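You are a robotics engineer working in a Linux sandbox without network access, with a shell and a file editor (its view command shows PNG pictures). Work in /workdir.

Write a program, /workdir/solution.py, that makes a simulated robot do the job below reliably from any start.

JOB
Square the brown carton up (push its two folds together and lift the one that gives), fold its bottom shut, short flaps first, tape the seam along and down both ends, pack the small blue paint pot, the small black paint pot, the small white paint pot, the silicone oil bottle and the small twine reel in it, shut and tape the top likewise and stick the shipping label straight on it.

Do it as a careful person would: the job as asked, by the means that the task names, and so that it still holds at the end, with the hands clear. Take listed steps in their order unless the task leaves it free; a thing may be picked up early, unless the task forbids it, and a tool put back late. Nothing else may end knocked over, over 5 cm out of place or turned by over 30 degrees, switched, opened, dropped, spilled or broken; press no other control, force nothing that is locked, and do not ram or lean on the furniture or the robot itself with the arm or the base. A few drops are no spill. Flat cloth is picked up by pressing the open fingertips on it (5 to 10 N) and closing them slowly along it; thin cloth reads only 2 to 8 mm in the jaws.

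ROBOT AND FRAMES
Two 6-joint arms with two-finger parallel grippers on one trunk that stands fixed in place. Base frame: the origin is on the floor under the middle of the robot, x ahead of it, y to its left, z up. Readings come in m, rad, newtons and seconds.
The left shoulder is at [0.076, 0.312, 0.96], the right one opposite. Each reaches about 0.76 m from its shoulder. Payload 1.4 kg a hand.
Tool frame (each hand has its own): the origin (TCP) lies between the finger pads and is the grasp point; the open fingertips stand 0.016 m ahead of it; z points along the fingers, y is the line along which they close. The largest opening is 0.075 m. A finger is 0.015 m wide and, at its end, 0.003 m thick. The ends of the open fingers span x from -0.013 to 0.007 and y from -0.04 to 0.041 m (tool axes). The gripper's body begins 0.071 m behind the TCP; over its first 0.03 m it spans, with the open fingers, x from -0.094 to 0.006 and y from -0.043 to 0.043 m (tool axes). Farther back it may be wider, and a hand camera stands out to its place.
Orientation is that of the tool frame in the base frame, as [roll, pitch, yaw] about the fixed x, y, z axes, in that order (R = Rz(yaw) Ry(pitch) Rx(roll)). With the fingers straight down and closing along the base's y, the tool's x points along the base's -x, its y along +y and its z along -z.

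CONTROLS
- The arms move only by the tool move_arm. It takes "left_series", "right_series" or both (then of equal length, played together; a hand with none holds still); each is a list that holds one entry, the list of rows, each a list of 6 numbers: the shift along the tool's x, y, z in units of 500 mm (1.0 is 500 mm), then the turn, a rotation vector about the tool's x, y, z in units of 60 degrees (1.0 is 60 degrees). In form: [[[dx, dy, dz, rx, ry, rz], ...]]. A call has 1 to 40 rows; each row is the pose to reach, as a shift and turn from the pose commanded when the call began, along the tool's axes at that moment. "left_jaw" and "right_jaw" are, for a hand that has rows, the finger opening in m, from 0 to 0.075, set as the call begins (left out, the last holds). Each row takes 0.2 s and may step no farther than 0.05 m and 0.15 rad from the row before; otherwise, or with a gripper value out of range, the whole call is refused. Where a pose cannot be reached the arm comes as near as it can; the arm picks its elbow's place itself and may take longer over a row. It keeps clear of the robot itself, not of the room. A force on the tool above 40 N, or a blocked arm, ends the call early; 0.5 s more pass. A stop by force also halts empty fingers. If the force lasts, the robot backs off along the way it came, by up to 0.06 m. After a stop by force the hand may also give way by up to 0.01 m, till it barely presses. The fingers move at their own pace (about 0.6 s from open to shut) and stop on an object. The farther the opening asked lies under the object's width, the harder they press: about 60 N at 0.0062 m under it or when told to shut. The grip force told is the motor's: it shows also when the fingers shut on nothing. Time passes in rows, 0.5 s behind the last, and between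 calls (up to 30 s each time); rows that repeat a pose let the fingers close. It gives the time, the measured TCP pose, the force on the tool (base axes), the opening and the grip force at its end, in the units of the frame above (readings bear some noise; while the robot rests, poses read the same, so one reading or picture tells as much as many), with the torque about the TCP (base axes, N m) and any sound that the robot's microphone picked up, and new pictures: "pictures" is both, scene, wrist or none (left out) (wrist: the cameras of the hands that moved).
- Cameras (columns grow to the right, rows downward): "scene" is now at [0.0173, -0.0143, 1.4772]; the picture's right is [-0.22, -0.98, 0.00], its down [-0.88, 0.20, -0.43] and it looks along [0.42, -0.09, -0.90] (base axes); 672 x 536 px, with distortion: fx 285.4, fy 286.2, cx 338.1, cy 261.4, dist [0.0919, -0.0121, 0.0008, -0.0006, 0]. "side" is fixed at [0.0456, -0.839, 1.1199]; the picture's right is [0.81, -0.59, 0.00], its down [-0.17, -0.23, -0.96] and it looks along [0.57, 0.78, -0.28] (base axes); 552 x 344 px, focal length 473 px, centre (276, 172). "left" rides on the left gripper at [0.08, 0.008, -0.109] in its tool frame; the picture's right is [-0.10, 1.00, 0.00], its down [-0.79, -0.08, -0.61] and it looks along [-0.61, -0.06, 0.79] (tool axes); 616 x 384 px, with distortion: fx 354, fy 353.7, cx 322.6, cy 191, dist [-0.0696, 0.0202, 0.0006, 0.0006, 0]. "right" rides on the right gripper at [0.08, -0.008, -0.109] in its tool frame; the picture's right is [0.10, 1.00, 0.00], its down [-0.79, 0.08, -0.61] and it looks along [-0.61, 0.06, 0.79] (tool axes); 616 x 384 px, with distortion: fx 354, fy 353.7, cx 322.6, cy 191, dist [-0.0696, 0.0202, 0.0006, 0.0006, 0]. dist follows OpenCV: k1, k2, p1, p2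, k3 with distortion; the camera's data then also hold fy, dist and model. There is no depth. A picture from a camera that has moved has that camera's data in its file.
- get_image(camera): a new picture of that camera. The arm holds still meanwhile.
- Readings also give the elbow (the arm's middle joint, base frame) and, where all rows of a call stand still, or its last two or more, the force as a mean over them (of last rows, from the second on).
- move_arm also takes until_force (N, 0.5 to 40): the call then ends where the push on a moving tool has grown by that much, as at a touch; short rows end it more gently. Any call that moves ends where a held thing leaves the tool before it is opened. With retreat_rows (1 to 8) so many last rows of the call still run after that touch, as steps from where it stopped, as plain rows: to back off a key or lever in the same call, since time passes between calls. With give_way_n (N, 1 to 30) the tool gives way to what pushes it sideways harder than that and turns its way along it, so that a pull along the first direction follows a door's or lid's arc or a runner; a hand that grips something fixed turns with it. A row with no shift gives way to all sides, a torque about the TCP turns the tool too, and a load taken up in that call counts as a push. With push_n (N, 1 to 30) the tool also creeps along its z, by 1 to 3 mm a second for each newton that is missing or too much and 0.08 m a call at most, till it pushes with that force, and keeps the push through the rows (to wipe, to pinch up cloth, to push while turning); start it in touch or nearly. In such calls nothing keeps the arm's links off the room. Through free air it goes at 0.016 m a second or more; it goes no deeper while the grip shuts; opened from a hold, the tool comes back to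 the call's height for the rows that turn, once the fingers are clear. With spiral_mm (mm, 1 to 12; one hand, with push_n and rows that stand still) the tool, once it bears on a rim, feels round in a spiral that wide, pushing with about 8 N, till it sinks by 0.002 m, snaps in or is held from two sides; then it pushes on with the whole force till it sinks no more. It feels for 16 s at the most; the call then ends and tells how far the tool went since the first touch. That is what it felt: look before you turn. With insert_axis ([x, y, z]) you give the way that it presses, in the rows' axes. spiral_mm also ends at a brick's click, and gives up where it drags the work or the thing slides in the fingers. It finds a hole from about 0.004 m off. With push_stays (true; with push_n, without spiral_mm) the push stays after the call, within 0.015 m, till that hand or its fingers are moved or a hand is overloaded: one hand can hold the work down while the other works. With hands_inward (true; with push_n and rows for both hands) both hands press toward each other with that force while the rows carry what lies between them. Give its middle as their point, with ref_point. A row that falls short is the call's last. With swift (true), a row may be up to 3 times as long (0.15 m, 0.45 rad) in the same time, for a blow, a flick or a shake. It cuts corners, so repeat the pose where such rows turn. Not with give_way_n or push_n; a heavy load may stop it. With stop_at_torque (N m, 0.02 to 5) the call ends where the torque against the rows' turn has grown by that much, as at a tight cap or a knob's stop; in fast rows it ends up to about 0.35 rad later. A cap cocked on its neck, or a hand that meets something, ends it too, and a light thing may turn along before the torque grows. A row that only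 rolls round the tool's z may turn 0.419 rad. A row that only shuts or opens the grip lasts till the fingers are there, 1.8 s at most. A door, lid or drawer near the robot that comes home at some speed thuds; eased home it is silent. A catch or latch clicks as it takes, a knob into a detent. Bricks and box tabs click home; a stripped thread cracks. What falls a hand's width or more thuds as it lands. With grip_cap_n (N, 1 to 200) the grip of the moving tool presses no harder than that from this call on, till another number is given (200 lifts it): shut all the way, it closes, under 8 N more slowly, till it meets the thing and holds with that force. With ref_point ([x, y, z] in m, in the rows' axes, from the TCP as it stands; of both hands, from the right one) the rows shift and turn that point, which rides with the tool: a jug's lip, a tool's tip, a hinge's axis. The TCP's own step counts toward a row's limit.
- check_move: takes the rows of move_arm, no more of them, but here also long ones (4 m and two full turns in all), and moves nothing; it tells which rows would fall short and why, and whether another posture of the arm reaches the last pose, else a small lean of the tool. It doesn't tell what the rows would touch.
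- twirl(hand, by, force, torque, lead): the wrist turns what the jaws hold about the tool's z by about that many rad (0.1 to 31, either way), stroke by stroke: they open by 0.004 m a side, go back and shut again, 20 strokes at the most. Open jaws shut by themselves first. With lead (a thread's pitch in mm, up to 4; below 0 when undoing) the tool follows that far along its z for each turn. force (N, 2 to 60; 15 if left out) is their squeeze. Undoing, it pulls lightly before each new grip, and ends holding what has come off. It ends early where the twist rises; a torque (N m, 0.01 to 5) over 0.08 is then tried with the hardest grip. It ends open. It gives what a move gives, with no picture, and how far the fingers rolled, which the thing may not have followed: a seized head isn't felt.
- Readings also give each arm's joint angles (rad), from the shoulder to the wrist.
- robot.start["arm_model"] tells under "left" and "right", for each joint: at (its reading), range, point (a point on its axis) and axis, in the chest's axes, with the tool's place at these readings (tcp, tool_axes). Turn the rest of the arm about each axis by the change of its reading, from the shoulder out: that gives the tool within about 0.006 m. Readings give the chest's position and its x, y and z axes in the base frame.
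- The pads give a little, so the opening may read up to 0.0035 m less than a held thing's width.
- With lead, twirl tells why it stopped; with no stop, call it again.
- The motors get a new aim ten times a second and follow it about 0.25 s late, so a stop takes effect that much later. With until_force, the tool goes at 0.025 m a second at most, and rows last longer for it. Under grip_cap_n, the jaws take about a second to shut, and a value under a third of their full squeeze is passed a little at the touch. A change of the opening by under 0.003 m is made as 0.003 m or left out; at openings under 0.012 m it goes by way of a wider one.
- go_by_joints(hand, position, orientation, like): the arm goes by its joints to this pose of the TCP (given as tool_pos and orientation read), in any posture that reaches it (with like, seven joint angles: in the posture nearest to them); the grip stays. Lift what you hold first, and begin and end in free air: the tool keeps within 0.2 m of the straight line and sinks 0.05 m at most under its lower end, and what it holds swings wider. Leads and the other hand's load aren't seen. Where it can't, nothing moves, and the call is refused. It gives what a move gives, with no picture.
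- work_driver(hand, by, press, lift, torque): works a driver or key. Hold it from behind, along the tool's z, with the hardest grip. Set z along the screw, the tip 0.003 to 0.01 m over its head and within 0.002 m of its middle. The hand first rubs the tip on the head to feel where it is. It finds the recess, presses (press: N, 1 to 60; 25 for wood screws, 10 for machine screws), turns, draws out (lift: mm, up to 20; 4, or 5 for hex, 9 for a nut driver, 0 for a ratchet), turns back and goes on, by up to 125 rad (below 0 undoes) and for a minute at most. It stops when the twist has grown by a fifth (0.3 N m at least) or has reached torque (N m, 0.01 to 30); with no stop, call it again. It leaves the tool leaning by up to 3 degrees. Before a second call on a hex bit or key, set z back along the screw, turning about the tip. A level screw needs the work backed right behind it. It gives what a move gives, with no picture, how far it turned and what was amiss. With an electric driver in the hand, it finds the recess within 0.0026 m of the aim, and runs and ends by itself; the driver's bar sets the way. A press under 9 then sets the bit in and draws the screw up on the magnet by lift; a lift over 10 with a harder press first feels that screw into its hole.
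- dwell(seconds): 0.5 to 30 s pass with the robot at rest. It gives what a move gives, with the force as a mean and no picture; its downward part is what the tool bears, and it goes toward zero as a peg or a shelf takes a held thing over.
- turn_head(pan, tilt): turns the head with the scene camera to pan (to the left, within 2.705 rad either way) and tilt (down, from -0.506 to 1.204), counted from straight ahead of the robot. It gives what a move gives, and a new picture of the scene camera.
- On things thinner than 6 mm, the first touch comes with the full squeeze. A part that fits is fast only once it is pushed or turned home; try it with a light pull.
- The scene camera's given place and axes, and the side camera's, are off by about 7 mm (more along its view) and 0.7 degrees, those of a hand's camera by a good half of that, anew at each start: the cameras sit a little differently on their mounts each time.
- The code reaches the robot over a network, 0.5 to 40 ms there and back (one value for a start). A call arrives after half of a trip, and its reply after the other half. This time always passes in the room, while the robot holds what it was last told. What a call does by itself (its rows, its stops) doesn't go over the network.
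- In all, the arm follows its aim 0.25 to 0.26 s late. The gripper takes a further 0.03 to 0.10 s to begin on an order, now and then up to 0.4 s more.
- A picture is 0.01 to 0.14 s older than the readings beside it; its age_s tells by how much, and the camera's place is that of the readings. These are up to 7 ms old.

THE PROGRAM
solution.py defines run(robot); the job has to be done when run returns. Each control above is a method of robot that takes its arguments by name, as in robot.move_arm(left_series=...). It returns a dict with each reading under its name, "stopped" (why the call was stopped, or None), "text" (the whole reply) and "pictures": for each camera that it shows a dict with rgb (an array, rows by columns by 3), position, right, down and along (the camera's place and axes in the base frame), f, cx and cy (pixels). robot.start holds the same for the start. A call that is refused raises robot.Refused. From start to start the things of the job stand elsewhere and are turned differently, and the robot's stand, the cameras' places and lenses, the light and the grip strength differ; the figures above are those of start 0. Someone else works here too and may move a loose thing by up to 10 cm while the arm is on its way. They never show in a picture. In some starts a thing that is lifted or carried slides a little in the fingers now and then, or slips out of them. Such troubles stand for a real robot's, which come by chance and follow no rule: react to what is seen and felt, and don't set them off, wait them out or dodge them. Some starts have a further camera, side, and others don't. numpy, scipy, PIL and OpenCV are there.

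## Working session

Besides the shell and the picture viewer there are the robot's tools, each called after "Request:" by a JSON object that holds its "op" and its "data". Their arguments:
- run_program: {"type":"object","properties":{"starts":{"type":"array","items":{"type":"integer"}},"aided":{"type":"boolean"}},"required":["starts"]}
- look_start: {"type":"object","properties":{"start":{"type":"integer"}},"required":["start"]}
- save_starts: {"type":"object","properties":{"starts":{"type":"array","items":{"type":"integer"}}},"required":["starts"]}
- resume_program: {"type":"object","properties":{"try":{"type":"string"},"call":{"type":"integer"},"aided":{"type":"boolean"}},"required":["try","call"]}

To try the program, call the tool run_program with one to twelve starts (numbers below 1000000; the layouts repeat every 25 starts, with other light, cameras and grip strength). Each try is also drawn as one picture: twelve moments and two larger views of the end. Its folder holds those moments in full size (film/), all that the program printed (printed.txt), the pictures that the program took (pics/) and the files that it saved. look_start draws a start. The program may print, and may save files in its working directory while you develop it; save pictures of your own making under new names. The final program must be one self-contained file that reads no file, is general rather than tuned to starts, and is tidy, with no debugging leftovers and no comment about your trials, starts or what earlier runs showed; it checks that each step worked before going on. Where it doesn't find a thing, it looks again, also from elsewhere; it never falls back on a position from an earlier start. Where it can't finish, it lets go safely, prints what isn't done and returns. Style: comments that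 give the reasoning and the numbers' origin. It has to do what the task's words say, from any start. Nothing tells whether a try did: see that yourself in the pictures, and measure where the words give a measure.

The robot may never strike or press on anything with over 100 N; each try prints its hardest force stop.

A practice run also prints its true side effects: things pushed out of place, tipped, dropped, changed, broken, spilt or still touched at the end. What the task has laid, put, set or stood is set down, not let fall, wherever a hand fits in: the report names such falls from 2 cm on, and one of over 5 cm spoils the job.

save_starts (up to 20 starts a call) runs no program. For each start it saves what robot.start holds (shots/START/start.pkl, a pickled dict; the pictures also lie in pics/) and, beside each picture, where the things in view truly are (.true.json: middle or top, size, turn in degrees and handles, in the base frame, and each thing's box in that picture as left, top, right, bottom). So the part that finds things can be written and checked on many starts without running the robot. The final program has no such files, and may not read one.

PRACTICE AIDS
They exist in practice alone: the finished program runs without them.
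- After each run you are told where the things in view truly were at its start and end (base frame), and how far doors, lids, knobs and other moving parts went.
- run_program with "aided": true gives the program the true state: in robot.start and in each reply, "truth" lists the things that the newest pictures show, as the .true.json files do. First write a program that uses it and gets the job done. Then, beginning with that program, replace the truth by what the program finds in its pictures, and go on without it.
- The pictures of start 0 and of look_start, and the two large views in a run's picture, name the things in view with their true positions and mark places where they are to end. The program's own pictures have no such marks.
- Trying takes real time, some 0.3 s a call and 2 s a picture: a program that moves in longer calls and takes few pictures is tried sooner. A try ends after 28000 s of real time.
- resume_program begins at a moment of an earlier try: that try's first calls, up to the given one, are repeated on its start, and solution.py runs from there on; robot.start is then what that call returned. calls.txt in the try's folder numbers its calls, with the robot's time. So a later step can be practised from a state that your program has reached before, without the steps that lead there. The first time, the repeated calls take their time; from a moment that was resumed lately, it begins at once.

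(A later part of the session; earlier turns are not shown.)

```bash
cd /workdir && cat src/p2_picture.py src/p3_things.py
```

```text
from p1_arm import *  #dev

# ---------------------------------------------------------------------------------------------
# Pictures
#
# A thing is modelled as a list of parts, each the corners of a convex solid and a colour; later
# parts cover earlier ones, and a part whose colour is None may look anyhow.
# It is found by sliding its drawing over the picture, and measured by
# fitting the drawing's outlines to the colour edges.
# ---------------------------------------------------------------------------------------------

# Colours are told by (log red/green, log green/blue, log brightness), less the bench's values in
# the same camera. That takes out the camera's colour cast and the light; shade only changes the last.
CARD_TINT = np.array([0.09, 0.115])


def ramp(value, none, full):
    return ((value - none) / (full - none)).clip(0, 1).astype(np.float32)


def card_share(rg, gb, light):
    brown = (rg * CARD_TINT[0] + gb * CARD_TINT[1]) / (CARD_TINT @ CARD_TINT)
    aside = (rg * CARD_TINT[1] - gb * CARD_TINT[0]) / (CARD_TINT @ CARD_TINT)
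    return ramp(brown, 0.19, 0.81) * ramp(np.abs(aside) / (0.25 + 0.2 * np.abs(brown)), 2, 1)


def band(value, low, high, soft):
    return ramp(value, low - soft, low) * ramp(value, high + soft, high)


# Typical tones: red (0.9, 0), tape (0.3, 0.55), yellow (0.1, 1.1), blue (-0.4, -0.9), white and
# black (-0.1, -0.2), the mat (-0.22, -0.3). Each ramp lies halfway to the colours next to it.
COLOURS = {
    'card': card_share,
    'bench': lambda rg, gb, light: band(rg, -0.025, 0.05, 0.03) * band(gb, -0.04, 0.07, 0.04),
    'buff': lambda rg, gb, light: band(rg, -0.03, 0.15, 0.15) * band(gb, 0.03, 0.2, 0.2),
    'red': lambda rg, gb, light: ramp(rg, 0.3, 0.65) * ramp(gb, 0.45, 0.2),
    'tape': lambda rg, gb, light: band(rg, 0.18, 0.45, 0.12) * ramp(gb, 0.17, 0.4),
    'yellow': lambda rg, gb, light: ramp(rg, 0.45, 0.3) * ramp(gb, 0.2, 0.7),
    'blue': lambda rg, gb, light: ramp(gb, -0.4, -0.68),
    'mat': lambda rg, gb, light: band(rg, -0.36, -0.17, 0.07) * band(gb, -0.45, -0.2, 0.12) * ramp(light, -0.1, -0.4),
    'white': lambda rg, gb, light: (band(rg, -0.14, -0.03, 0.07) * ramp(gb, -0.05, -0.13)
                                    * ramp(light, -0.55, 0.0)),
    'black': lambda rg, gb, light: (band(rg, -0.17, 0.0, 0.08) * band(gb, -0.35, -0.08, 0.15)
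                                    * ramp(light, -0.6, -1.1)),
}


class Picture:
    """A picture without distortion, with its camera's pose and what is hidden in it."""

    def __init__(self, shot):
        self.focal = np.array([shot['f'], shot.get('fy', shot['f'])])
        self.centre = np.array([shot['cx'], shot['cy']])
        self.told = self.pose = frame(shot['position'], axes(shot['along'], shot['right']))
        rgb = np.asarray(shot['rgb'], np.uint8)
        self.shape = rows, columns = rgb.shape[:2]
        lens = np.r_[np.c_[np.diag(self.focal), self.centre], [UP]]
        u, v = cv2.initUndistortRectifyMap(lens, np.array(shot.get('dist', [0] * 5), float), None, lens,
                                           (columns, rows), cv2.CV_32FC1)
        rgb = cv2.remap(rgb, u, v, cv2.INTER_CUBIC, borderMode=cv2.BORDER_REPLICATE)
        self.rgb = rgb  #dev
        self.hidden = (u < 2) | (v < 2) | (u > columns - 3) | (v > rows - 3)
        self.hidden[[0, -1]] = self.hidden[:, [0, -1]] = True
        logs = np.log(cv2.GaussianBlur(rgb.astype(np.float32), (0, 0), 0.6) + 4)
        self.tones = np.dstack([logs[..., :2] - logs[..., 1:], logs.mean(2)])
        self.bench, self.layers = ZERO, {}

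    def layer(self, colour):
        """For each pixel how much of it has this colour, from 0 to 1."""
        if colour not in self.layers:
            self.layers[colour] = COLOURS[colour](*np.moveaxis(self.tones - self.bench, 2, 0))
        return self.layers[colour]

    def project(self, points, pose=None):
        seen = app(inv(self.pose if pose is None else pose), points)
        return self.centre + self.focal * seen[..., :2] / seen[..., 2:].clip(0.01)

    def scale(self, parts):
        """Pixels to the metre at the parts."""
        middle = np.concatenate([points for points, _ in parts]).mean(0)
        return self.focal[0] / np.linalg.norm(middle - self.pose[:3, 3])

    @staticmethod
    def at(image, pixels):
        """The image's values at these (column, row) places, interpolated."""
        return map_coordinates(image, [pixels[..., 1], pixels[..., 0]], float, order=1, mode='nearest')

    def draw(self, solids):
        """For each pixel the number of the last solid that covers it, counted from 1."""
        canvas = np.zeros(self.shape, np.uint8)
        for number, points in enumerate(solids, 1):
            hull = cv2.convexHull((self.project(points).clip(-4000, 4000) * 16).astype(np.int32))
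            cv2.fillConvexPoly(canvas, hull, number, shift=4)
        return canvas

    def masks(self, parts):
        """For each colour the pixels in which the parts show it, and the pixels that tell nothing."""
        canvas = self.draw([points for points, _ in parts])
        colours = ['background'] + [colour for _, colour in parts]
        masks = {colour: np.array([c == colour for c in colours])[canvas] for colour in colours[1:]}
        return masks, masks.pop(None, np.zeros(self.shape, bool))

    def hide(self, solids):
        self.hidden |= self.draw(solids) > 0

    def tones_at(self, points):
        """The tones at those of the points that are in view and well lit."""
        pixels = self.project(points)
        pixels = pixels[self.at(self.hidden, pixels) == 0].round().astype(int)
        tones = self.tones[pixels[:, 1], pixels[:, 0]]
        return tones[tones[:, 2] > 4.3]

    def best_shift(self, parts, shifts):
        """Of these shifts of the parts, the one that covers most of their colours, and its score.

        A rim round the parts counts against them where their colours go on beyond the outline.
        """
        masks, unknown = self.masks(parts)
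        masks = {colour: mask.astype(np.uint8) for colour, mask in masks.items() if mask.any()}
        if not masks:
            return shifts[0], 0.0
        rims = {colour: (cv2.dilate(mask, np.ones((11, 11))) - mask) * ~unknown for colour, mask in masks.items()}
        x, y, width, height = cv2.boundingRect(sum(masks.values()) + sum(rims.values()))
        middle = np.concatenate([points for points, _ in parts]).mean(0)
        places = self.project(middle + shifts) - self.project(middle) + [x + width // 2, y + height // 2]
        scores = np.zeros(len(shifts))
        for colour, mask in masks.items():
            kernel = (mask / mask.sum() - 0.7 * rims[colour] / (rims[colour].sum() + 1))[y:y + height, x:x + width]
            seen = np.where(self.hidden, np.float32(0.25), self.layer(colour))
            scores += self.at(cv2.filter2D(seen, -1, kernel, borderType=cv2.BORDER_CONSTANT), places)
        return shifts[scores.argmax()], scores.max() / len(masks)

    def edges(self, parts, reach):
        """Pairs points on the parts' outlines with the colour edges within reach (m) of them.

        Returns the points as weights on the parts' corners, the outline's normals, the edges'
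        pixels, and how many points were in view.
        """
        corners = np.concatenate([points for points, _ in parts])
        pixels, (masks, unknown) = self.project(corners), self.masks(parts)
        hidden = self.hidden | unknown
        reach = int(np.clip(reach * self.scale(parts), 3, 50))
        width = max(2, reach // 4)
        offsets = np.arange(-reach - width, reach + width + 1)
        found, in_view, first = [(np.zeros((0, len(corners))), np.zeros((0, 2)), np.zeros((0, 2)))], 0, 0
        drawn = {colour: cv2.GaussianBlur(mask.astype(np.float32), (0, 0), 1) for colour, mask in masks.items()}
        for points, colour in parts:
            hull = cv2.convexHull(pixels[first:first + len(points)].astype(np.float32), returnPoints=False)
            begin, end = first + hull[:, 0], first + np.roll(hull[:, 0], -1)
            first += len(points)
            if colour is None:
                continue
            # One point to about 6 mm of outline.
            counts = np.ceil(np.linalg.norm(corners[end] - corners[begin], axis=1) / 0.006).astype(int)
            along = np.concatenate([(np.arange(n) + 0.5) / n for n in counts])[:, None]
            begin, end = np.repeat(begin, counts), np.repeat(end, counts)
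            weights = np.eye(len(corners))[begin] * (1 - along) + np.eye(len(corners))[end] * along
            spots, normals = self.project(weights @ corners), (pixels[end] - pixels[begin])[:, ::-1] * [1, -1]
            normals /= np.linalg.norm(normals, axis=1, keepdims=True) + 1e-9
            inside, on, outside = (self.at(drawn[colour], spots + k * normals) for k in (-2, 0, 2))
            free = (inside - outside > 0.6) & (on < 0.85) & (self.at(hidden, spots + 3 * normals) == 0)
            free &= self.at(hidden, spots - 2 * normals) == 0
            if not free.any():
                continue
            weights, spots, normals = weights[free], spots[free], normals[free]
            in_view += len(spots)
            lines = spots[:, None] + normals[:, None] * offsets[:, None]
            step = np.array([[1.0] * width + [0.0] + [-1.0] * width]) / width
            drop = cv2.filter2D(self.at(self.layer(colour), lines), -1, step)
            drop *= cv2.filter2D(self.at(self.hidden, lines), -1, np.ones_like(step)) < 0.5
            # Of two edges the nearer one is preferred; a parabola gives the place between pixels.
            drop = (drop * (1 - 0.3 * (offsets / reach) ** 2))[:, width:-width]
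            peak = drop.argmax(1).clip(1, 2 * reach - 1)
            before, top, after = (drop[np.arange(len(peak)), peak + k] for k in (-1, 0, 1))
            good = (top > 0.4) & (np.minimum(before, after) > 0) & (np.maximum(before, after) <= top)
            shift = peak - reach + 0.5 * (before - after) / np.minimum(before - 2 * top + after, -1e-6)
            found.append((weights[good], normals[good], (spots + normals * shift[:, None])[good]))
        return [np.concatenate(column) for column in zip(*found)] + [in_view]


def fit(pictures, model, spread, reaches, cameras=None):
    """Fits model(x), a list of parts, to the pictures, with x held near 0 by its spread.

    With cameras(x) the pictures' poses are fitted too. Returns x, its standard deviations, and
    the share of the visible outline that has an edge within 2 pixels or 2 mm.
    """
    spread = np.asarray(spread, float)
    x = np.zeros(len(spread))

    def poses(x):
        return cameras(x) if cameras else [picture.pose for picture in pictures]

    def errors(x):
        corners = np.concatenate([points for points, _ in model(x)])
        return np.concatenate([((picture.project(weights @ corners, pose) - pixels) * normals).sum(1)
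                               for picture, pose, (weights, normals, pixels, _)
                               in zip(pictures, poses(x), edges)])

    for reach in reaches:
        edges = [picture.edges(model(x), reach) for picture in pictures]
        # Errors beyond a fifth of the reach count less and less.
        tolerance = np.concatenate([np.full(len(found[0]), np.clip(reach * picture.scale(model(x)) / 5, 0.8, 10))
                                    for picture, found in zip(pictures, edges)])
        for _ in range(3):
            error = errors(x)
            slopes = np.array([(errors(x + d) - error) * 1e3 for d in np.diag(spread * 1e-3)]).T
            weighted = slopes.T * 0.25 / tolerance ** 2 / (1 + (error / tolerance) ** 2) ** 2
            doubt = np.linalg.inv(weighted @ slopes + np.eye(len(x)))
            x = x - spread * (doubt @ (weighted @ error + x / spread))
        for picture, pose in zip(pictures, poses(x)):
            picture.pose = pose
    near = max(2, 0.002 * min(picture.scale(model(x)) for picture in pictures))
    in_view = sum(found[3] for found in edges)
    return x, spread * np.sqrt(np.diag(doubt)), (np.abs(errors(x)) < near).sum() / max(in_view, 8)


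def bench_tones(pictures, on_card=None):
    """The bench's tones in one camera's pictures.

    They lie a known step from the carton's, which are read at the points on_card. Without such
    points they are the commonest tones that have that brown beside them.
    """
    places = np.mgrid[0.38:0.7:0.006, -0.7:0.4:0.006].reshape(2, -1).T
    tones = np.concatenate([picture.tones_at(np.c_[places, np.full(len(places), TABLE)]) for picture in pictures])
    if on_card is None:
        bins = np.arange(-0.15, 0.6, 0.005)
        count = cv2.GaussianBlur(np.histogram2d(tones[:, 0], tones[:, 1], [bins, bins])[0], (0, 0), 2.5)
        i, j = (CARD_TINT / 0.005).round().astype(int)
        both = count[:-i, :-j] + np.minimum(count[i:, j:], 2 * count[:-i, :-j])
        tint = bins[list(np.unravel_index(both.argmax(), both.shape))] + 0.0025
    else:
        tint = np.median(np.concatenate([picture.tones_at(on_card) for picture in pictures]), axis=0)[:2] - CARD_TINT
    near = np.linalg.norm(tones[:, :2] - tint, axis=1) < 0.04
    return np.median(tones[near], axis=0) if near.any() else ZERO
from p2_picture import *  #dev

# ---------------------------------------------------------------------------------------------
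# The things of the job, by their measured sizes
# ---------------------------------------------------------------------------------------------

RING = np.c_[np.cos(np.arange(16) * np.pi / 8), np.sin(np.arange(16) * np.pi / 8), np.zeros(16)]


def drum(radius, low, high, middle=ZERO):
    return np.r_[RING * radius + UP * low, RING * radius + UP * high] + middle


def cuboid(xs, ys, zs):
    return np.array(list(itertools.product(xs, ys, zs)))


def rigid(parts):
    """The model of a rigid thing: its parts at a given pose."""
    return lambda M: [(app(M, points), colour) for points, colour in parts]


# The carton, between the mid-planes of its walls. Its frame has y along the seam and z toward the
# end that is up; its sides are named as the robot sees them while it stands.
HALF_WIDTH, HALF_LENGTH, WALL, FLAP, CARD = 0.0775, 0.105, 0.101, 0.078, 0.0035
NEAR, LEFT, FAR, RIGHT = range(4)
OPEN, SHUT = np.zeros(4), np.full(4, 90.0)


def carton_wall(side, square):
    """A frame in the middle of a wall, x outward; square is the angle between the walls."""
    across = Rz(square - 90) @ [HALF_WIDTH, 0, 0]
    middle = (-across, [0, HALF_LENGTH, 0], across, [0, -HALF_LENGTH, 0])[side]
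    return frame(middle, Rz(180 - 90 * side + side % 2 * (square - 90)))


def carton_plates(middle, square, upper=OPEN, lower=OPEN):
    """For each side its wall, its upper flap and its lower flap."""
    plates = []
    for side in range(4):
        wall, width = middle @ carton_wall(side, square), 2 * (HALF_LENGTH, HALF_WIDTH)[side % 2]
        plates.append(Box(wall, [CARD, width, WALL]))
        for end, angle in ((1, upper[side]), (-1, lower[side])):
            # The short flaps are hinged one card's thickness deeper, so that they lie underneath.
            crease = frame(UP * end * (WALL / 2 - CARD * (side % 2)), Ry(-end * angle))
            plates.append(Box(wall @ crease @ frame(UP * end * FLAP / 2), [CARD, width - 0.005, FLAP]))
    return plates


def lying_plates(M, square, far_flaps=OPEN):
    """The carton on its long wall, whose middle is at M; y points along that wall to the left fold."""
    across = Rz(square - 90) @ [HALF_WIDTH, 0, 0]
    return carton_plates(M @ frame(UP * CARD / 2, Ry(-90)) @ frame(across), square, OPEN, far_flaps)


def card(plates):
    return [(plate.corners(), 'card') for plate in plates]


def flat_carton(M):
    return card(lying_plates(M, 2))


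# The tape gun lies on its side. Its frame is in the middle of the handle, x toward the head.
GUN_HEIGHT, GUN_WEIGHT, GUN_MIDDLE = 0.029, 3.7, np.array([0.115, 0.012, 0])
ROLL, ROLLER, ROLLER_RADIUS = np.array([0.13, 0.027, 0]), np.array([0.234, -0.032, 0]), 0.012
GUN_BALLS = np.array([(-0.04, 0, 0, 0.025), (0, 0, 0, 0.025), (0.04, 0, 0, 0.025), (*ROLL, 0.058),
                      (0.17, 0, 0, 0.035), (0.225, -0.025, 0, 0.032)])
gun = rigid([(cuboid((-0.06, 0.07), (-0.011, 0.011), (-0.0135, 0.0135)), 'red'),
             (np.r_[drum(0.012, -0.026, 0.026, ROLLER), drum(0.012, -0.026, 0.026, [0.18, 0, 0])], None),
             (drum(0.053, -0.0245, 0.0245, ROLL), 'tape'), (drum(0.0355, 0.023, 0.024, ROLL), 'red')])

# The label lies on its feeder. Their frame is in the label's middle, x away from its free end.
LABEL_HEIGHT, LABEL = 0.075, cuboid((-0.057, 0.057), (-0.038, 0.038), (0, 0.0001))
FEEDER = cuboid((-0.028, 0.084), (-0.06, 0.06), (-LABEL_HEIGHT, -0.001))
label = rigid([(LABEL, 'white')])
feeder = rigid([(FEEDER, 'black'), (LABEL, 'white')])


class Item:
    """A thing to be packed, with its frame under its foot.

    It is taken by its top, with the TCP at the height grip; held is its width there.
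    """

    def __init__(self, name, height, width, grip, held, parts):
        self.name, self.height, self.width, self.model = name, height, width, rigid(parts)
        self.grip, self.held = grip, held


def paint_pot(colour):
    # The paper label on the lower half may face any way.
    return Item(f'{colour} paint pot', 0.06, 0.044, 0.06, 0.037, [
        (drum(0.022, 0, 0.032), None), (drum(0.0215, 0.032, 0.038), colour), (drum(0.0187, 0.047, 0.0595), colour)])


MAT = 0.006
ITEMS = [paint_pot('blue'), paint_pot('black'), paint_pot('white'),
         Item('oil bottle', 0.074, 0.032, 0.054, 0.031,
              [(drum(0.016, 0, 0.04), None), (np.r_[drum(0.0155, 0.04, 0.05), drum(0.008, 0.05, 0.06)], 'yellow'),
               (drum(0.0092, 0.062, 0.074), 'white')]),
         Item('twine reel', 0.052, 0.044, 0.048, 0.043,
              [(drum(0.0195, 0.003, 0.05), 'red'), (drum(0.022, 0.05, 0.052), 'buff')])]


# ---------------------------------------------------------------------------------------------
# Looking
# ---------------------------------------------------------------------------------------------

class Sighting:
    """Where a thing was seen, its further measures, and how far to trust that."""

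    def __init__(self, pictures, pose, shape, doubt, share, score):
        self.pictures, self.pose, self.shape = pictures, pose, shape
        self.doubt, self.share, self.score, self.merit = doubt, share, score, score + 0.5 * share

    @property
    def sure(self):
        """Most of the outline is there, the colours fill it, and its place is known to 4 mm."""
        return bool(self.share > 0.55 and self.score > 0.35 and self.doubt[:2].max() < 0.004)

    @property
    def clear(self):
        """No second look is needed. A model with free measures can be bent to fit a wrong place."""
        return self.sure and (self.share > 0.75 or not len(self.shape))


def measure(pictures, model, guess, shape=(), slack=()):
    """Fits model(pose, *shape) near a guess: the pose shifts and turns on the bench."""
    def placed(x):
        return frame(guess[:3, 3] + [x[0], x[1], 0], Rz(x[2]) @ guess[:3, :3])

    def parts(x):
        return model(placed(x), *(shape + x[3:]))

    x, doubt, share = fit(pictures, parts, [0.01, 0.01, 8, *slack], (0.016, 0.01, 0.006, 0.004))
    score = max(picture.best_shift(parts(x), ZERO[None])[1] for picture in pictures)
    return Sighting(pictures, placed(x), shape + x[3:], doubt, share, score)


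def search(picture, model, middle, reach, turns=(0,), shape=(), slack=()):
    """The best sighting within reach (along x, y) of a pose, at about one of these turns from it."""
    # A thing looks much the same within 8 cm, so one drawing serves a tile of twice that.
    tiles = [np.linspace(-r, r, 2 * int(np.ceil(r / 0.08)) + 1) for r in reach]
    shifts = np.array(list(itertools.product(*[np.arange(0, 2 * (t[1] - t[0]), 0.003) - (t[1] - t[0])
                                               for t in tiles], [0])))
    found = []
    for x, y, by in itertools.product(tiles[0][1::2], tiles[1][1::2], turns):
        seed = frame(middle[:3, 3] + [x, y, 0], Rz(by) @ middle[:3, :3])
        shift, score = picture.best_shift(model(seed, *shape), shifts)
        found.append((score, moved(seed, shift)))
    found.sort(key=lambda pair: -pair[0])
    return max((measure([picture], model, pose, shape, slack) for _, pose in found[:3]), key=lambda seen: seen.merit)


def bench_edge(picture):
    """The x at which the bench begins; its edge runs along y."""
    xs, ys = np.arange(0.14, 0.5, 0.003), np.arange(-0.72, 0.3, 0.01)
    pixels = picture.project(cuboid(xs, ys, [TABLE]))
    seen = (picture.at(picture.hidden, pixels) == 0).reshape(len(xs), -1)
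    wood = picture.at(picture.layer('bench'), pixels).reshape(len(xs), -1)
    rise = (wood[4:] - wood[:-4]) * seen[4:] * seen[:-4]
    return xs[2 + np.convolve(rise.sum(1), np.ones(3), 'same').argmax()]


def ground(picture, x, y):
    """A level frame on the mat or the bench at x, y, and the share of a disc there that shows it."""
    pixels = picture.project(np.r_[RING[::2] * 0.015, RING * 0.03] + [x, y, TABLE + MAT / 2])
    seen = picture.at(picture.hidden, pixels) == 0
    mat, bench = ((picture.at(picture.layer(colour), pixels) * seen).mean() for colour in ('mat', 'bench'))
    return frame([x, y, TABLE + MAT * (mat > bench)]), max(mat, bench)


# Pan and tilt from which the head sees the whole bench, and two others to look again from.
HEAD, OTHER_HEADS = (-0.35, 1.0), ((0.15, 0.95), (-0.8, 1.0))
BALL = np.r_[RING, RING[:, [2, 0, 1]], RING[:, [1, 2, 0]]]


class Eye:
    """The cameras. Its pictures come with corrected poses and with the arms marked as hidden."""

    def __init__(self, rig):
        self.rig, self.head, self.bench = rig, None, {}
        self.errors = {name: np.zeros(6) for name in ('scene', 'left', 'right')}
        self.mounts = {arm.name: inv(arm.reading) @ Picture(rig.robot.start['pictures'][arm.name]).told
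                       for arm in rig.arms}

    def hand_cameras(self, arm, angles):
        return arm.posture(angles).tools @ self.mounts[arm.name] @ twist(self.errors[arm.name])

    def take(self, camera):
        picture = Picture(self.rig.call('get_image', camera=camera)['pictures'][camera])
        picture.pose = picture.told @ twist(self.errors[camera])
        for arm in self.rig.arms:
            if arm.name == camera:
                picture.pose = self.hand_cameras(arm, arm.angles)[0]
                # The hand is dark, so the dark pixels near its drawing are taken for it too.
                hand = [finger_points(arm.opening, 1), finger_points(arm.opening, -1),
                        HAND_BODY[HAND_BODY[:, 2] > -0.09]]
                drawn = picture.draw([app(arm.pose, part) for part in hand])
                dark = (cv2.dilate(drawn, np.ones((31, 31))) > 0) & (picture.tones[..., 2] < 4.45)
                picture.hidden |= cv2.dilate(drawn | dark, np.ones((7, 7))) > 0
        for arm in self.rig.arms:
            if arm.name != camera:
                balls = arm.balls(loaded=False)
                balls = balls[app(inv(picture.pose), balls[:, :3])[:, 2] > balls[:, 3] + 0.02]
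                picture.hide([ball[:3] + (ball[3] + 0.005) * BALL for ball in balls])
        picture.bench = self.bench[camera] if camera in self.bench else bench_tones([picture])
        return picture

    def scene(self, head=HEAD):
        if head != self.head:
            self.rig.call('turn_head', pan=head[0], tilt=head[1])
            self.head = head
        return self.take('scene')

    def viewpoints(self, arm, points, boxes, count=7):
        """Postures, as unlike as can be, from which the hand's camera sees most of the points."""
        # The ranges keep the hand over the bench and the joints off their stops.
        Q = np.random.default_rng(0).uniform([-1.3, -0.4, 0.6, -1.4, 0.3, -1.9],
                                             [1.5, 1.2, 2.6, 1.4, 2.8, 1.9], (200000, 6))
        cameras = self.hand_cameras(arm, Q)
        seen = (points - cameras[:, None, :3, 3]) @ cameras[:, :3, :3]
        u, v = np.moveaxis(seen[..., :2] / seen[..., 2:].clip(0.01), 2, 0)
        # The shut fingers fill a wedge at the bottom of the picture.
        share = ((abs(u) < 0.8) & (v > -0.48) & (v < np.minimum(0.35, abs(u) - 0.1))).mean(1)
        # From 33 degrees up, the camera looks over the things that stand beside the points.
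        away = np.linalg.norm(seen.mean(1), axis=1)
        good = (share > 0.8) & (away < 0.58) & (cameras[:, 2, 3] - TABLE > 0.55 * away)
        Q = Q[good][arm.room(Q[good], boxes) > 0.04]
        self.candidates = len(Q)  #dev
        if len(Q) < count:
            raise Trouble(f'the {arm.name} camera cannot be brought over the carton')
        chosen = [Q[np.linalg.norm(Q - Q.mean(0), axis=1).argmax()]]
        while len(chosen) < count:
            chosen.append(Q[cdist(Q, chosen).min(1).argmax()])
        return sorted(chosen, key=lambda q: q[0])

    def calibrate(self, flat, scenes, views):
        """Finds the joints' and cameras' errors from pictures of the flat carton, whose size is known.

        views holds (arm, angles, picture). Returns where the carton lies.
        """
        names = list(self.errors)
        for name in names:
            own = scenes if name == 'scene' else [picture for arm, _, picture in views if arm.name == name]
            self.bench[name] = bench_tones(own, app(flat, np.r_[RING * 0.03, RING * 0.06] + [0, -HALF_WIDTH, 0]))
            for picture in own:
                picture.bench, picture.layers = self.bench[name], {}

        def cameras(x):
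            self.errors = dict(zip(names, x[3:21].reshape(3, 6)))
            self.rig.left.zero, self.rig.right.zero = x[21:].reshape(2, 6)
            return ([picture.told @ twist(self.errors['scene']) for picture in scenes]
                    + [self.hand_cameras(arm, angles)[0] for arm, angles, _ in views])

        def placed(x):
            return flat @ frame([x[0], x[1], 0], Rz(x[2]))

        # The cameras' errors are as the robot's description gives them; its 2 to 6 degrees at the
        # hand are shared among the joints, most at the wrist.
        spread = np.r_[0.02, 0.02, 2, 0.007, 0.007, 0.012, [0.012] * 3, 2 * ([0.003] * 3 + [0.006] * 3),
                       2 * [0.02, 0.02, 0.02, 0.035, 0.045, 0.05]]
        x, _, share = fit(scenes + [picture for _, _, picture in views], lambda x: flat_carton(placed(x)),
                          spread, (0.06, 0.04, 0.025, 0.015, 0.008, 0.004), cameras)
        print('  calibration', round(share, 2), (x[3:6] * 1000).round(), np.degrees(x[21:]).round(1))  #dev
        if share < 0.6:
            self.bench = {}
            cameras(0 * x)
            raise Trouble('the pictures of the flat carton do not agree')
        return placed(x)
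```

```bash
cd /workdir && for f in edit.py build.py t0.py s.sh g.sh d2.sh m.py dry.py; do echo "--- $f"; cat $f; done; df -h /workdir | tail -1
```

```text
--- edit.py
"""helpers for editing the sources"""
import re,glob
def files(): return sorted(glob.glob('/workdir/src/*.py'))
def sub(old,new,count=1):
    hits=[f for f in files() if old in open(f).read()]
    assert len(hits)==1,(len(hits),old[:70])
    s=open(hits[0]).read(); assert count==0 or s.count(old)==count,(s.count(old),old[:70]); open(hits[0],'w').write(s.replace(old,new))
def put(name,text,cls=None,after=None):
    """replace def name (or insert after def `after`); empty text deletes"""
    hits=[]; text=text.lstrip("\n")
    for f in files():
        if f.endswith('dev.py'): continue
        s=open(f).read(); a=s.find(f'class {cls}') if cls else 0
        if a<0: continue
        ind='    ' if (text.startswith(' ') or cls or not text) else ''
        m=re.compile(rf'^(?:{ind}@\w+\n)?{ind}def {after or name}\(',re.M).search(s,a)
        if m:
            e=re.compile(rf'\n\n+(?= {{0,{len(ind)}}}[^ \n])|\n*\Z').search(s,m.end()); hits.append((f,s,m.start(),e))
    assert len(hits)==1,(name,len(hits))
    f,s,a,e=hits[0]; text=text.strip('\n'); gap='\n\n' if text.startswith(' ') else '\n\n\n'
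    if after: s=s[:e.start()]+gap+text+s[e.start():]
    elif text: s=s[:a]+text+s[e.start():]
    else: s=s[:a]+s[e.end():]
    open(f,'w').write(s)
--- build.py
"""build.py final | build.py [VERBOSE=1] [STOP='name'] [RETRY=1] [KEEP=1]"""
import sys,glob,re
text='\n'.join(re.sub(r'^from p\d\w+ import \*  #dev\n','',open(f).read()) for f in sorted(glob.glob('/workdir/src/p[0-9]*.py')))
if sys.argv[1:]==['final']: text=''.join(l for l in text.splitlines(True) if not l.rstrip().endswith('#dev'))
else: text+='\nVERBOSE=0; STOP=None; RETRY=0; KEEP=0\n'+'\n'.join(sys.argv[1:])+'\n'+open('/workdir/src/dev.py').read()
open('/workdir/solution.py','w').write(text); compile(text,'solution.py','exec'); print(len(text.splitlines()),'lines')
--- t0.py
import sys,pickle,numpy as np,glob
S={'__name__':'sol'}; exec(compile(open('/workdir/solution.py').read(),'solution.py','exec'),S); globals().update({k:v for k,v in S.items() if k[0]!='_'}); unpack_=S['unpack_']
class Fake:
    class Refused(Exception): pass
    start=pickle.load(open('/workdir/shots/0/start.pkl','rb'))
def load(f):
    j=Job(Fake); c=pickle.load(open(glob.glob('/workdir/runs/'+f)[0],'rb'))
    for o,s in zip(parts_(j),c['state']): o.__dict__.update(unpack_(s))
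    D.job=j; return j
--- s.sh
#!/bin/bash
# summary of the last n runs
for R in $(ls -d runs/* | tail -${1:-4}); do echo "# $R $(grep '^==' $R/out.txt | tail -1 | cut -c1-70)"; grep "Could not\|FAILED\|While\|GAVE\|Error\|STOP\|heard.*\(thud\|clat\|crack\)\|^   label\|SHORT\|File" $R/out.txt | cut -c1-${W:-170} | head -${N:-14}; done
--- g.sh
#!/bin/bash
# g.sh run from to : log between call numbers
awk -v a=$2 -v b=$3 '{n=($1=="=="||$1=="ck"||$1=="FAILED")?$2:$1; if(n~/^[0-9]+$/) c=n+0; if(c>=a&&c<=b) print}' runs/$1*/out.txt | grep -v "^ *ck \|${X:-zzzz}" | sed 's/np.float64//g; s/\([0-9]\)\.\([] ]\)/\1\2/g; s/  */ /g; s/\[ /[/g; s/ \]/]/g; s/see carton/C/' | cut -c1-${W:-200}
--- d2.sh
#!/bin/bash
# dry runs split over two processes
A=(); B=(); i=0; for s in "$@"; do if (( i++ % 2 )); then B+=($s); else A+=($s); fi; done
cd /workdir; export OMP_NUM_THREADS=1; python dry.py ${A[@]} > /tmp/a.txt 2>&1 & python dry.py ${B[@]} > /tmp/b.txt 2>&1; wait; cat /tmp/a.txt /tmp/b.txt | sed "s/np.float64//g; s/array//g; s/'//g"
--- m.py
import sys,glob,cv2,numpy as np
# m.py cols pattern... : montage of overlays
cols=int(sys.argv[1]); F=[f for p in sys.argv[2:] for f in sorted(glob.glob('runs/'+p))]
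I=[cv2.resize(cv2.imread(f),(260,260)) for f in F][:15]
while len(I)%cols: I.append(I[0]*0)
cv2.imwrite('v/m.png',np.vstack([np.hstack(I[i:i+cols]) for i in range(0,len(I),cols)]))
--- dry.py
"""dry run on the 25 layouts: ideal arms, things are where they are expected"""
import sys,pickle,os,traceback; sys.path.insert(0,'/workdir/src')
import numpy as np,lay
L=pickle.load(open('/workdir/layouts.pkl','rb')); src=open('/workdir/solution.py').read(); S={'__name__':'sol'}; exec(compile(src,'solution.py','exec'),S); globals().update({k:v for k,v in S.items() if k[0]!='_'})
S['check']=S['check_held']=S['trace']=lambda *a,**k:None
class Fake:
    class Refused(Exception): pass
    def __init__(s,n): s.start=pickle.load(open(f'/workdir/shots/{n}/start.pkl','rb'))
def send(self,rows,jaw,options):
    for arm,Q in rows.items():
        tools=Posture(arm.side,Q).tools; arm.sent=tools[-1]; q=arm.ordered; arm.reading=Posture(arm.side,q).tools[0]
        if jaw is not None: arm.opening=jaw
        Q=angles_for(arm.side,tools); Q=Q-arm.__dict__.get("ahead",0); fr=[f for f in traceback.extract_stack() if f.filename=='solution.py']; where=[f'{f.name}:{f.lineno}' for f in fr if f.name not in('play','go','lead','travel','grip')][-1]
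        skip=('carton','handle','gun',*ITEMS) if 'gun' in where else ('carton',*([cur[0]] if cur[0] else []))
        c=arm.room(Q,job.clutter(*skip),arm.opening,behind=0).min(); o=arm.room(Q,[],arm.opening,arm.other.balls()).min()
        if job.carton and any(f.name in('travel','pack') for f in fr) and not any(f.name=='wring' for f in fr):
            cc=arm.room(Q,job.carton.plates(job.carton.pose,job.carton.square,*job.carton.flaps),arm.opening).min()
            if cc<0.008: warn.setdefault(where+' carton',[]).append(round(cc*1000))
        if c<0.005: warn.setdefault(where+' room',[]).append(round(c*1000))
        elif o<-0.0: warn.setdefault(where+' other',[]).append(round(o*1000))
Rig.send=send
_target=Arm.target
def target(self,pose,push=ZERO,part=TIP,lag=0.0):
    q=_target(self,pose,push,part,lag); a=np.degrees(np.linalg.norm(turn_between(pose,self.posture(q-lag-self.give(self.solve(pose)[0].clip(LOW,HIGH),push,part)).tools[0])))
    self.ahead=self.give(self.solve(pose)[0].clip(LOW,HIGH),push,part)
    if a>8:
        where=[f'{f.name}:{f.lineno}' for f in traceback.extract_stack() if f.filename=='solution.py' and f.name not in('play','go','lead','travel','grip','<listcomp>','<dictcomp>')][-1]; warn.setdefault(where+' lean',[]).append(-round(a))
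    return q
Arm.target=target; Arm.lag=lambda s,*a:np.zeros(6); Arm.angles=property(lambda s:s.ordered-s.give(s.ordered))
def grip(self,jaw,force=None):
    f=traceback.extract_stack()[-2].name; self.squeeze=3; self.opening=jaw or (0.021 if 'gun' in f else cur[0].held if cur[0] else 0.007 if 'crease' in f else 0.003); return self.opening
Arm.grip=grip
Workplace.track=lambda self,what,model,pose,turns=(0,),shape=(),*a,**k:Sighting([None],pose,np.array(shape,float),ZERO,1,1)
Workplace.see_gun_in_hand=lambda s:None; Workplace.feel_gun=lambda s:None
def climb(self,z):
    for zz in (z,-0.02,0.0155): self.move(-0.119,zz,np.array([0,4.,0]))
    self.move(-0.1,0.0155,-6*UP); return -0.119
Roller.climb=climb
def move(self,y,z,push=ZERO):
    pose=self.pose(self.carton,y,z,np.interp(y,[-0.11,-0.05,0.04],[0,2,15]))@self.grip; self.arm.target(pose,self.carton.pose[:3,:3]@push,self.part); self.arm.go(pose)
Roller.move=move
Roller.run=lambda s,end:[s.move(y,0.0155,-6*UP) for y in np.linspace(s.place[1],end,4)]
Standing.raised_flaps=lambda s,p:s.flaps
cur=[None]; ONLY=os.environ.get('ONLY','').split(',') if os.environ.get('ONLY') else None
def which(self):
    if self.carton.rim==BOTTOM_UP: self.park(); self.look_at_end(); self.lying=self.carton.pose@frame([0.03,0,0]); self.carton=None; self.square=90.0
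    else: self.look_at_end()
Workplace.see_which_way_up=which; Job.check_tape=lambda s:s.look_at_end()
Workplace.locate_item=lambda s,item,*a,**k:s.items[item]
_take=Job.take_item
def take_item(self,arm,item,*a):
    r=_take(self,arm,item,*a); m=(p.draw([drum(item.width/2+0.003,0,item.height,self.items[item][:3,3])])>0)&(p.draw([drum(0.024,0,i.height,M[:3,3]) for i,M in self.items.items() if i is not item])==0)
    if apart(self.items[item],first[item])<0.01: p.layers['mat'][m]=1; p.layers['bench'][m]=0
    return r
Job.take_item=take_item
for n in map(int,sys.argv[1:]):
    o=L[n]; job=Job(Fake(n)); warn={}; p=Picture.__new__(Picture); p.__dict__.update(o['pic'].__dict__); p.layers={}; p.layers['bench']=np.maximum(p.layer('bench'),((p.draw([a for a,_ in flat_carton(o['flat'])])>0)|p.hidden).astype(np.float32)); p.layer('mat'); p.hidden=p.hidden&False; job.eye.scene=lambda *a:p; job.eye.take=lambda *a:p
    job.edge=o['edge']; job.lying=o['flat']; job.feeder=o['feeder']; job.items=dict(zip(ITEMS,[o['items'][k] for k in (0,1,2,4,3)]))
    job.gun=job.gun_home=frame([job.edge+0.14,min(a[:,1].min() for a,_ in flat_carton(job.lying))-0.14,0.769],Rz(-6))
    first=dict(job.items); print('#',n,end=' ')
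    if os.path.exists('/workdir/dryhook.py'): exec(open('/workdir/dryhook.py').read())
    for name,step in job.steps()[1:]:
        cur[0]=next((i for i in ITEMS if name.endswith(i.name)),None)
        if ONLY and name=='square the carton up': job.carton=Standing(job.home.copy(),UPRIGHT if 'over' not in ONLY else BOTTOM_UP,90.0); job.carton.flaps+=90*('over' in ONLY)
        if ONLY and 'label' in name: job.carton.flaps=SHUT.copy(); job.items={}
        if ONLY and not any(w in name for w in ONLY+['make room']): continue
        try: step()
        except Trouble as e: print('  FAILED',name,e,[f'{f.name}:{f.lineno}' for f in traceback.extract_tb(e.__traceback__)][1:]); break
    print('   ',{k:min(v) for k,v in warn.items()})
/dev/vda        252G  7.2G   74G   9% /
```

```bash
cd /workdir && W=210 ./g.sh 117_start27 50 200 | head -90
```

```text
 57 see tape gun [0.298 -0.767] 5 0.98 0.85 1.4 e 
 rest [0.3 -0.77] 5 flat [0.43 -0.24] 10 ((-45, 42, 90), array([0.912, 0.016])) ((44, 45, 90), array([0.356, 0.024])) home [0.422 -0.273]
== 57 t115 (132s) square the carton up
 58 C [0.482 -0.296] -1 [2] 1.00 0.95 0.6 e [-14 -10] -1 
 59 C [0.482 -0.296] -1 [2] 1.00 0.95 0.6 e [-14 -10] -1 
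 61 C [0.482 -0.296] -1 [2] 0.99 0.68 0.6 e [-14 -10] -1 lw=2
 68 C [0.448 -0.255] 1 [2] 0.96 0.94 0.7 e [-14 -8] 0 
 69 C [0.449 -0.256] 0 [2] 0.99 0.94 0.7 e [-13 -9] -1 
 71 C [0.45 -0.256] 0 [2] 0.98 0.69 0.7 e [-12 -9] -1 lw=2
 78 C [0.443 -0.253] 1 [2] 0.98 0.94 0.8 e [-12 -8] 0 
 79 C [0.443 -0.254] 1 [2] 0.99 0.94 0.7 e [-12 -9] 0 
 81 C [0.444 -0.254] 1 [2] 0.97 0.68 0.7 e [-11 -9] 0 lw=2
 88 C [0.438 -0.252] 2 [2] 0.98 0.94 0.8 e [-12 -9] 0 
 89 C [0.438 -0.252] 1 [2] 0.99 0.94 0.7 e [-12 -9] -1 
 91 C [0.44 -0.252] 2 [2] 0.96 0.69 0.7 e [-10 -9] 0 lw=2
 98 C [0.436 -0.25] 2 [2] 0.98 0.94 0.7 e [-12 -8] 0 
 leans (-45, 42, 90) -0.13 [0.754 0.008] 62 38 90 [0.145 0.019]
 99 C [0.436 -0.25] 2 [2] 0.98 0.94 0.7 e [-12 -8] 0 
 102 C [0.436 -0.252] 2 [2] 0.93 0.81 0.7 e [-12 -10] 0 lw=2
 106 F4 a0 l [-7 105 -1] o0 F[-1 5 2] r [-0 -275 10] o8 F[2 -10 6]
 107 F12 a0 l [-6 110 -3] o0 F[0 11 2] r [1 -276 6] o7 F[-3 -12 3]
 108 F12 a12 l [-5 112 -3] o0 F[-1 13 3] r [1 -272 30] o7 F[0 -15 1]
 109 F6 a20 l [-4 111 -2] o0 F[-0 8 4] r [-0 -265 48] o8 F[1 -9 -0]
 110 F2 a40 l [-2 111 -0] o0 F[-2 3 5] r [6 -252 95] o8 F[2 -10 1]
 113 85 l [-3 118 0] o0 F[-4 15 12] r [33 -172 145] o7 F[8 -13 0]
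Could not square the carton up: the carton has tilted instead of opening.
FAILED 114 ['square_up:1690', 'push_folds:1669']
 121 C [0.435 -0.248] 3 [7] 0.98 0.94 0.8 e [-11 -9] 0 
 upright 0.68 1.43
 122 C [0.435 -0.248] 3 [7] 0.98 0.94 0.7 e [-11 -9] 0 
 123 C [0.435 -0.248] 3 [7] 0.98 0.94 0.7 e [-11 -9] 0 
 125 C [0.436 -0.248] 3 [7] 0.97 0.68 0.7 e [-10 -9] 0 lw=7
 132 SURE carton [0.428 -0.243] 7 [7] 0.61 0.87 0.9 e [-11 -6] 3 
 132 C [0.424 -0.243] 5 [7] 0.89 0.91 1.1 e [-15 -6] 1 
 leans (-45, 42, 90) -0.06 [0.818 0.014] 53 45 90 [0.295 0.02]
 133 C [0.428 -0.245] 3 [7] 0.82 0.92 0.9 e [-11 -8] -1 
 136 C [0.428 -0.24] 4 [7] 0.76 0.79 0.8 e [-11 -3] 0 lw=2
 140 F4 a0 l [-7 102 1] o0 F[-2 6 3] r [1 -271 9] o8 F[-0 -8 5]
 141 F12 a0 l [-6 108 -1] o0 F[-1 14 3] r [2 -273 7] o8 F[-0 -14 3]
 142 F12 a12 l [-7 110 -3] o0 F[-2 13 3] r [4 -269 34] o8 F[2 -16 1]
 143 F6 a20 l [-8 107 -2] o0 F[-1 8 2] r [4 -263 54] o8 F[1 -10 1]
 144 F2 a40 l [-7 106 -1] o0 F[-0 2 3] r [7 -237 102] o8 F[1 -6 3]
 147 85 l [-7 109 -1] o0 F[-5 13 11] r [29 -170 152] o8 F[4 -12 3]
Could not square the carton up: the carton has tilted instead of opening.
FAILED 148 ['square_up:1690', 'push_folds:1669']
 155 C [0.428 -0.241] 5 [4] 0.99 0.95 0.7 e [-10 -9] 0 
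 upright 0.69 1.44
 156 C [0.427 -0.241] 5 [4] 0.99 0.94 0.6 e [-11 -9] 0 
 leans (-45, 36, 90) -0.08 [0.83 0.014] 53 45 90 [0.283 0.022]
 157 C [0.427 -0.241] 5 [4] 0.99 0.94 0.6 e [-11 -9] 0 
 160 C [0.428 -0.243] 5 [4] 0.94 0.79 0.7 e [-10 -11] 0 lw=5
 164 F4 a0 l [-8 101 1] o0 F[-2 5 2] r [1 -274 9] o7 F[-2 -6 4]
 165 F12 a0 l [-8 106 -1] o0 F[-1 11 2] r [2 -277 7] o7 F[2 -17 3]
 166 F12 a12 l [-31 45 24] o0 F[-1 2 0] r [-5 -193 61] o8 F[-1 1 1]
 167 F6 a20 l [-19 58 21] o0 F[0 -1 2] r [-2 -206 63] o8 F[1 -1 -1]
 168 F2 a40 l [-15 91 1] o0 F[-0 -0 1] r [-2 -207 100] o8 F[1 -2 -1]
 171 85 l [-14 93 0] o0 F[-2 2 3] r [2 -125 161] o8 F[2 -6 3]
 172 top l [-14 93 0] o0 F[1 1 0] r [-11 -116 140] o8 F[2 -2 1]
 174 free r [-13 -113 137] o8 F[-1 -1 0]
 175 over r [-21 -10 97] o8 F[-0 -1 1]
 176 back r [-9 -90 144] o8 F[-2 1 -1]
 177 off r [-1 -114 231] o8 F[-2 1 -1]
 179 UNSURE carton [0.436 -0.245] 6 [81] 0.13 0.48 3.3 e [-23 -27] 9 
 179 UNSURE carton [0.38 -0.252] 26 [81] 0.17 0.60 3.2 e [-79 -34] 29 
 180 UNSURE carton [0.387 -0.256] 33 [80] 0.17 0.60 2.6 e [-72 -38] 36 
 182 UNSURE carton [0.392 -0.253] 15 [82] 0.15 0.57 3.2 e [-67 -35] 18 
 184 UNSURE carton [0.383 -0.254] 34 [81] 0.17 0.60 2.7 e [-76 -36] 37 
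Could not square the carton up: the carton is not to be seen.
FAILED 184 ['square_up:1693', 'locate_lying:1255', 'track:1236', 'find:1225']
 188 C [0.449 -0.228] -3 [4] 0.99 0.94 0.7 e [-10 -10] 0 
 upright 0.67 1.44
 189 C [0.449 -0.228] -3 [4] 0.99 0.94 0.6 e [-10 -10] 0 
 190 C [0.449 -0.228] -3 [4] 0.99 0.94 0.6 e [-10 -10] 0 
 192 C [0.449 -0.228] -3 [4] 0.98 0.69 0.7 e [-10 -10] 0 lw=5
 199 C [0.427 -0.231] 2 [4] 0.96 0.93 0.8 e [-13 -7] 1 
 200 C [0.427 -0.23] 2 [4] 0.97 0.93 0.8 e [-13 -6] 1 
```

```bash
cd /workdir && W=210 ./g.sh 117_start42 50 130 | head -50
```

```text
 56 see tape gun [0.321 -0.756] 12 0.99 0.85 1.2 e 
 rest [0.32 -0.75] 10 flat [0.49 -0.225] -10 ((-60, 36, -90), array([0.5 , 0.01])) ((62, 45, 90), array([0.617, 0.015])) home [0.463 -0.225]
== 56 t113 (122s) square the carton up
 57 C [0.512 -0.24] 3 [2] 1.00 0.95 0.6 e [-12 -8] 0 
 58 C [0.512 -0.24] 3 [2] 0.99 0.95 0.6 e [-12 -8] 0 
 60 C [0.512 -0.24] 3 [2] 0.99 0.70 0.6 e [-12 -8] 0 lw=2
 67 C [0.5 -0.231] -12 [2] 0.98 0.93 0.7 e [-12 -8] 0 
 leans (-45, 30, 90) -0.09 [0.269 0.018] 53 45 90 [0.726 0.018]
 68 C [0.5 -0.232] -12 [2] 0.98 0.93 0.7 e [-12 -9] 0 
 71 C [0.5 -0.232] -12 [2] 0.97 0.86 0.7 e [-12 -9] 0 lw=2
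 75 F4 a0 l [-6 109 -2] o0 F[1 4 1] r [2 -273 8] o8 F[-3 -8 4]
 STOP 76 ['left', 'right'] stopped in row 7 (left hand): the arm was blocked (hand on something outside); the command
 DEV 76 left 106mm 20deg [0.09 0.01 -0.02 -0.14 -0.25 -0.03] 7 STOP
 DEV 76 right 83mm 17deg [0.1 0.03 0.05 0.15 -0.12 0.03] 7 STOP
Could not square the carton up: a move ended early: stopped in row 7 (left hand): the arm was blocked (hand on something outside); the commanded pose is now the measured one.
FAILED 76 ['square_up:1690', 'push_folds:1661', 'play:513']
 83 C [0.498 -0.232] -12 [1] 0.98 0.93 0.8 e [-11 -8] 0 
 upright 0.77 1.43
 84 C [0.497 -0.232] -12 [2] 0.98 0.93 0.7 e [-12 -8] 0 
 leans (-45, 30, 90) -0.09 [0.272 0.018] 53 45 90 [0.725 0.019]
 85 C [0.497 -0.231] -12 [2] 0.98 0.93 0.7 e [-12 -7] 0 
 88 C [0.497 -0.232] -12 [2] 0.97 0.85 0.7 e [-12 -8] 0 lw=2
 92 F4 a0 l [-7 113 -3] o0 F[-1 7 2] r [0 -269 7] o8 F[-3 -11 5]
 STOP 93 ['left', 'right'] stopped in row 7 (left hand): the arm was blocked (hand on something outside); the command
 DEV 93 left 110mm 20deg [0.09 0.02 -0.03 -0.14 -0.25 -0.03] 7 STOP
 DEV 93 right 80mm 17deg [0.1 0.03 0.04 0.15 -0.12 0.03] 7 STOP
Could not square the carton up: a move ended early: stopped in row 7 (left hand): the arm was blocked (hand on something outside); the commanded pose is now the measured one.
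FAILED 93 ['square_up:1690', 'push_folds:1661', 'play:513']
 100 C [0.498 -0.229] -12 [1] 0.98 0.93 0.8 e [-10 -8] 1 
 upright 0.76 1.42
 101 C [0.497 -0.229] -12 [2] 0.98 0.93 0.7 e [-11 -8] 1 
 leans (-45, 30, 90) -0.09 [0.267 0.015] 62 45 90 [0.684 0.016]
 102 C [0.497 -0.229] -12 [2] 0.98 0.93 0.7 e [-11 -8] 1 
 105 C [0.497 -0.229] -13 [2] 0.96 0.85 0.7 e [-11 -8] 0 lw=2
 109 F4 a0 l [-6 106 -0] o0 F[-1 7 4] r [2 -273 7] o8 F[-2 -10 4]
 STOP 110 ['left', 'right'] stopped in row 7 (left hand): the arm was blocked (hand on something outside); the command
 DEV 110 left 110mm 21deg [0.09 0.02 -0.03 -0.14 -0.25 -0.04] 7 STOP
 DEV 110 right 79mm 17deg [0.1 0.04 0.04 0.14 -0.12 0.04] 7 STOP
Could not square the carton up: a move ended early: stopped in row 7 (left hand): the arm was blocked (hand on something outside); the commanded pose is now the measured one.
FAILED 110 ['square_up:1690', 'push_folds:1661', 'play:513']
 117 C [0.49 -0.241] -12 [1] 0.98 0.93 0.8 e [-9 -9] 0 
 upright 0.74 1.42
 118 C [0.487 -0.239] -11 [2] 0.98 0.93 0.8 e [-12 -7] 1 
 leans (-60, 42, -90) -0.06 [0.576 0.012] 44 45 90 [0.738 0.018]
 119 C [0.487 -0.239] -11 [2] 0.98 0.93 0.7 e [-12 -7] 1 
 122 C [0.487 -0.24] -11 [2] 0.97 0.91 0.7 e [-12 -8] 1 lw=2
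 126 F4 a0 l [-3 108 -4] o0 F[-2 9 3] r [3 -277 7] o8 F[-4 -12 5]
 127 F12 a0 l [-1 108 -5] o0 F[4 16 4] r [4 -277 5] o7 F[-4 -18 2]
 128 F12 a12 l [0 110 -5] o0 F[5 14 2] r [9 -272 36] o8 F[-3 -17 0]
 129 F6 a20 l [0 110 -4] o0 F[1 10 3] r [8 -265 55] o8 F[-3 -11 1]
```

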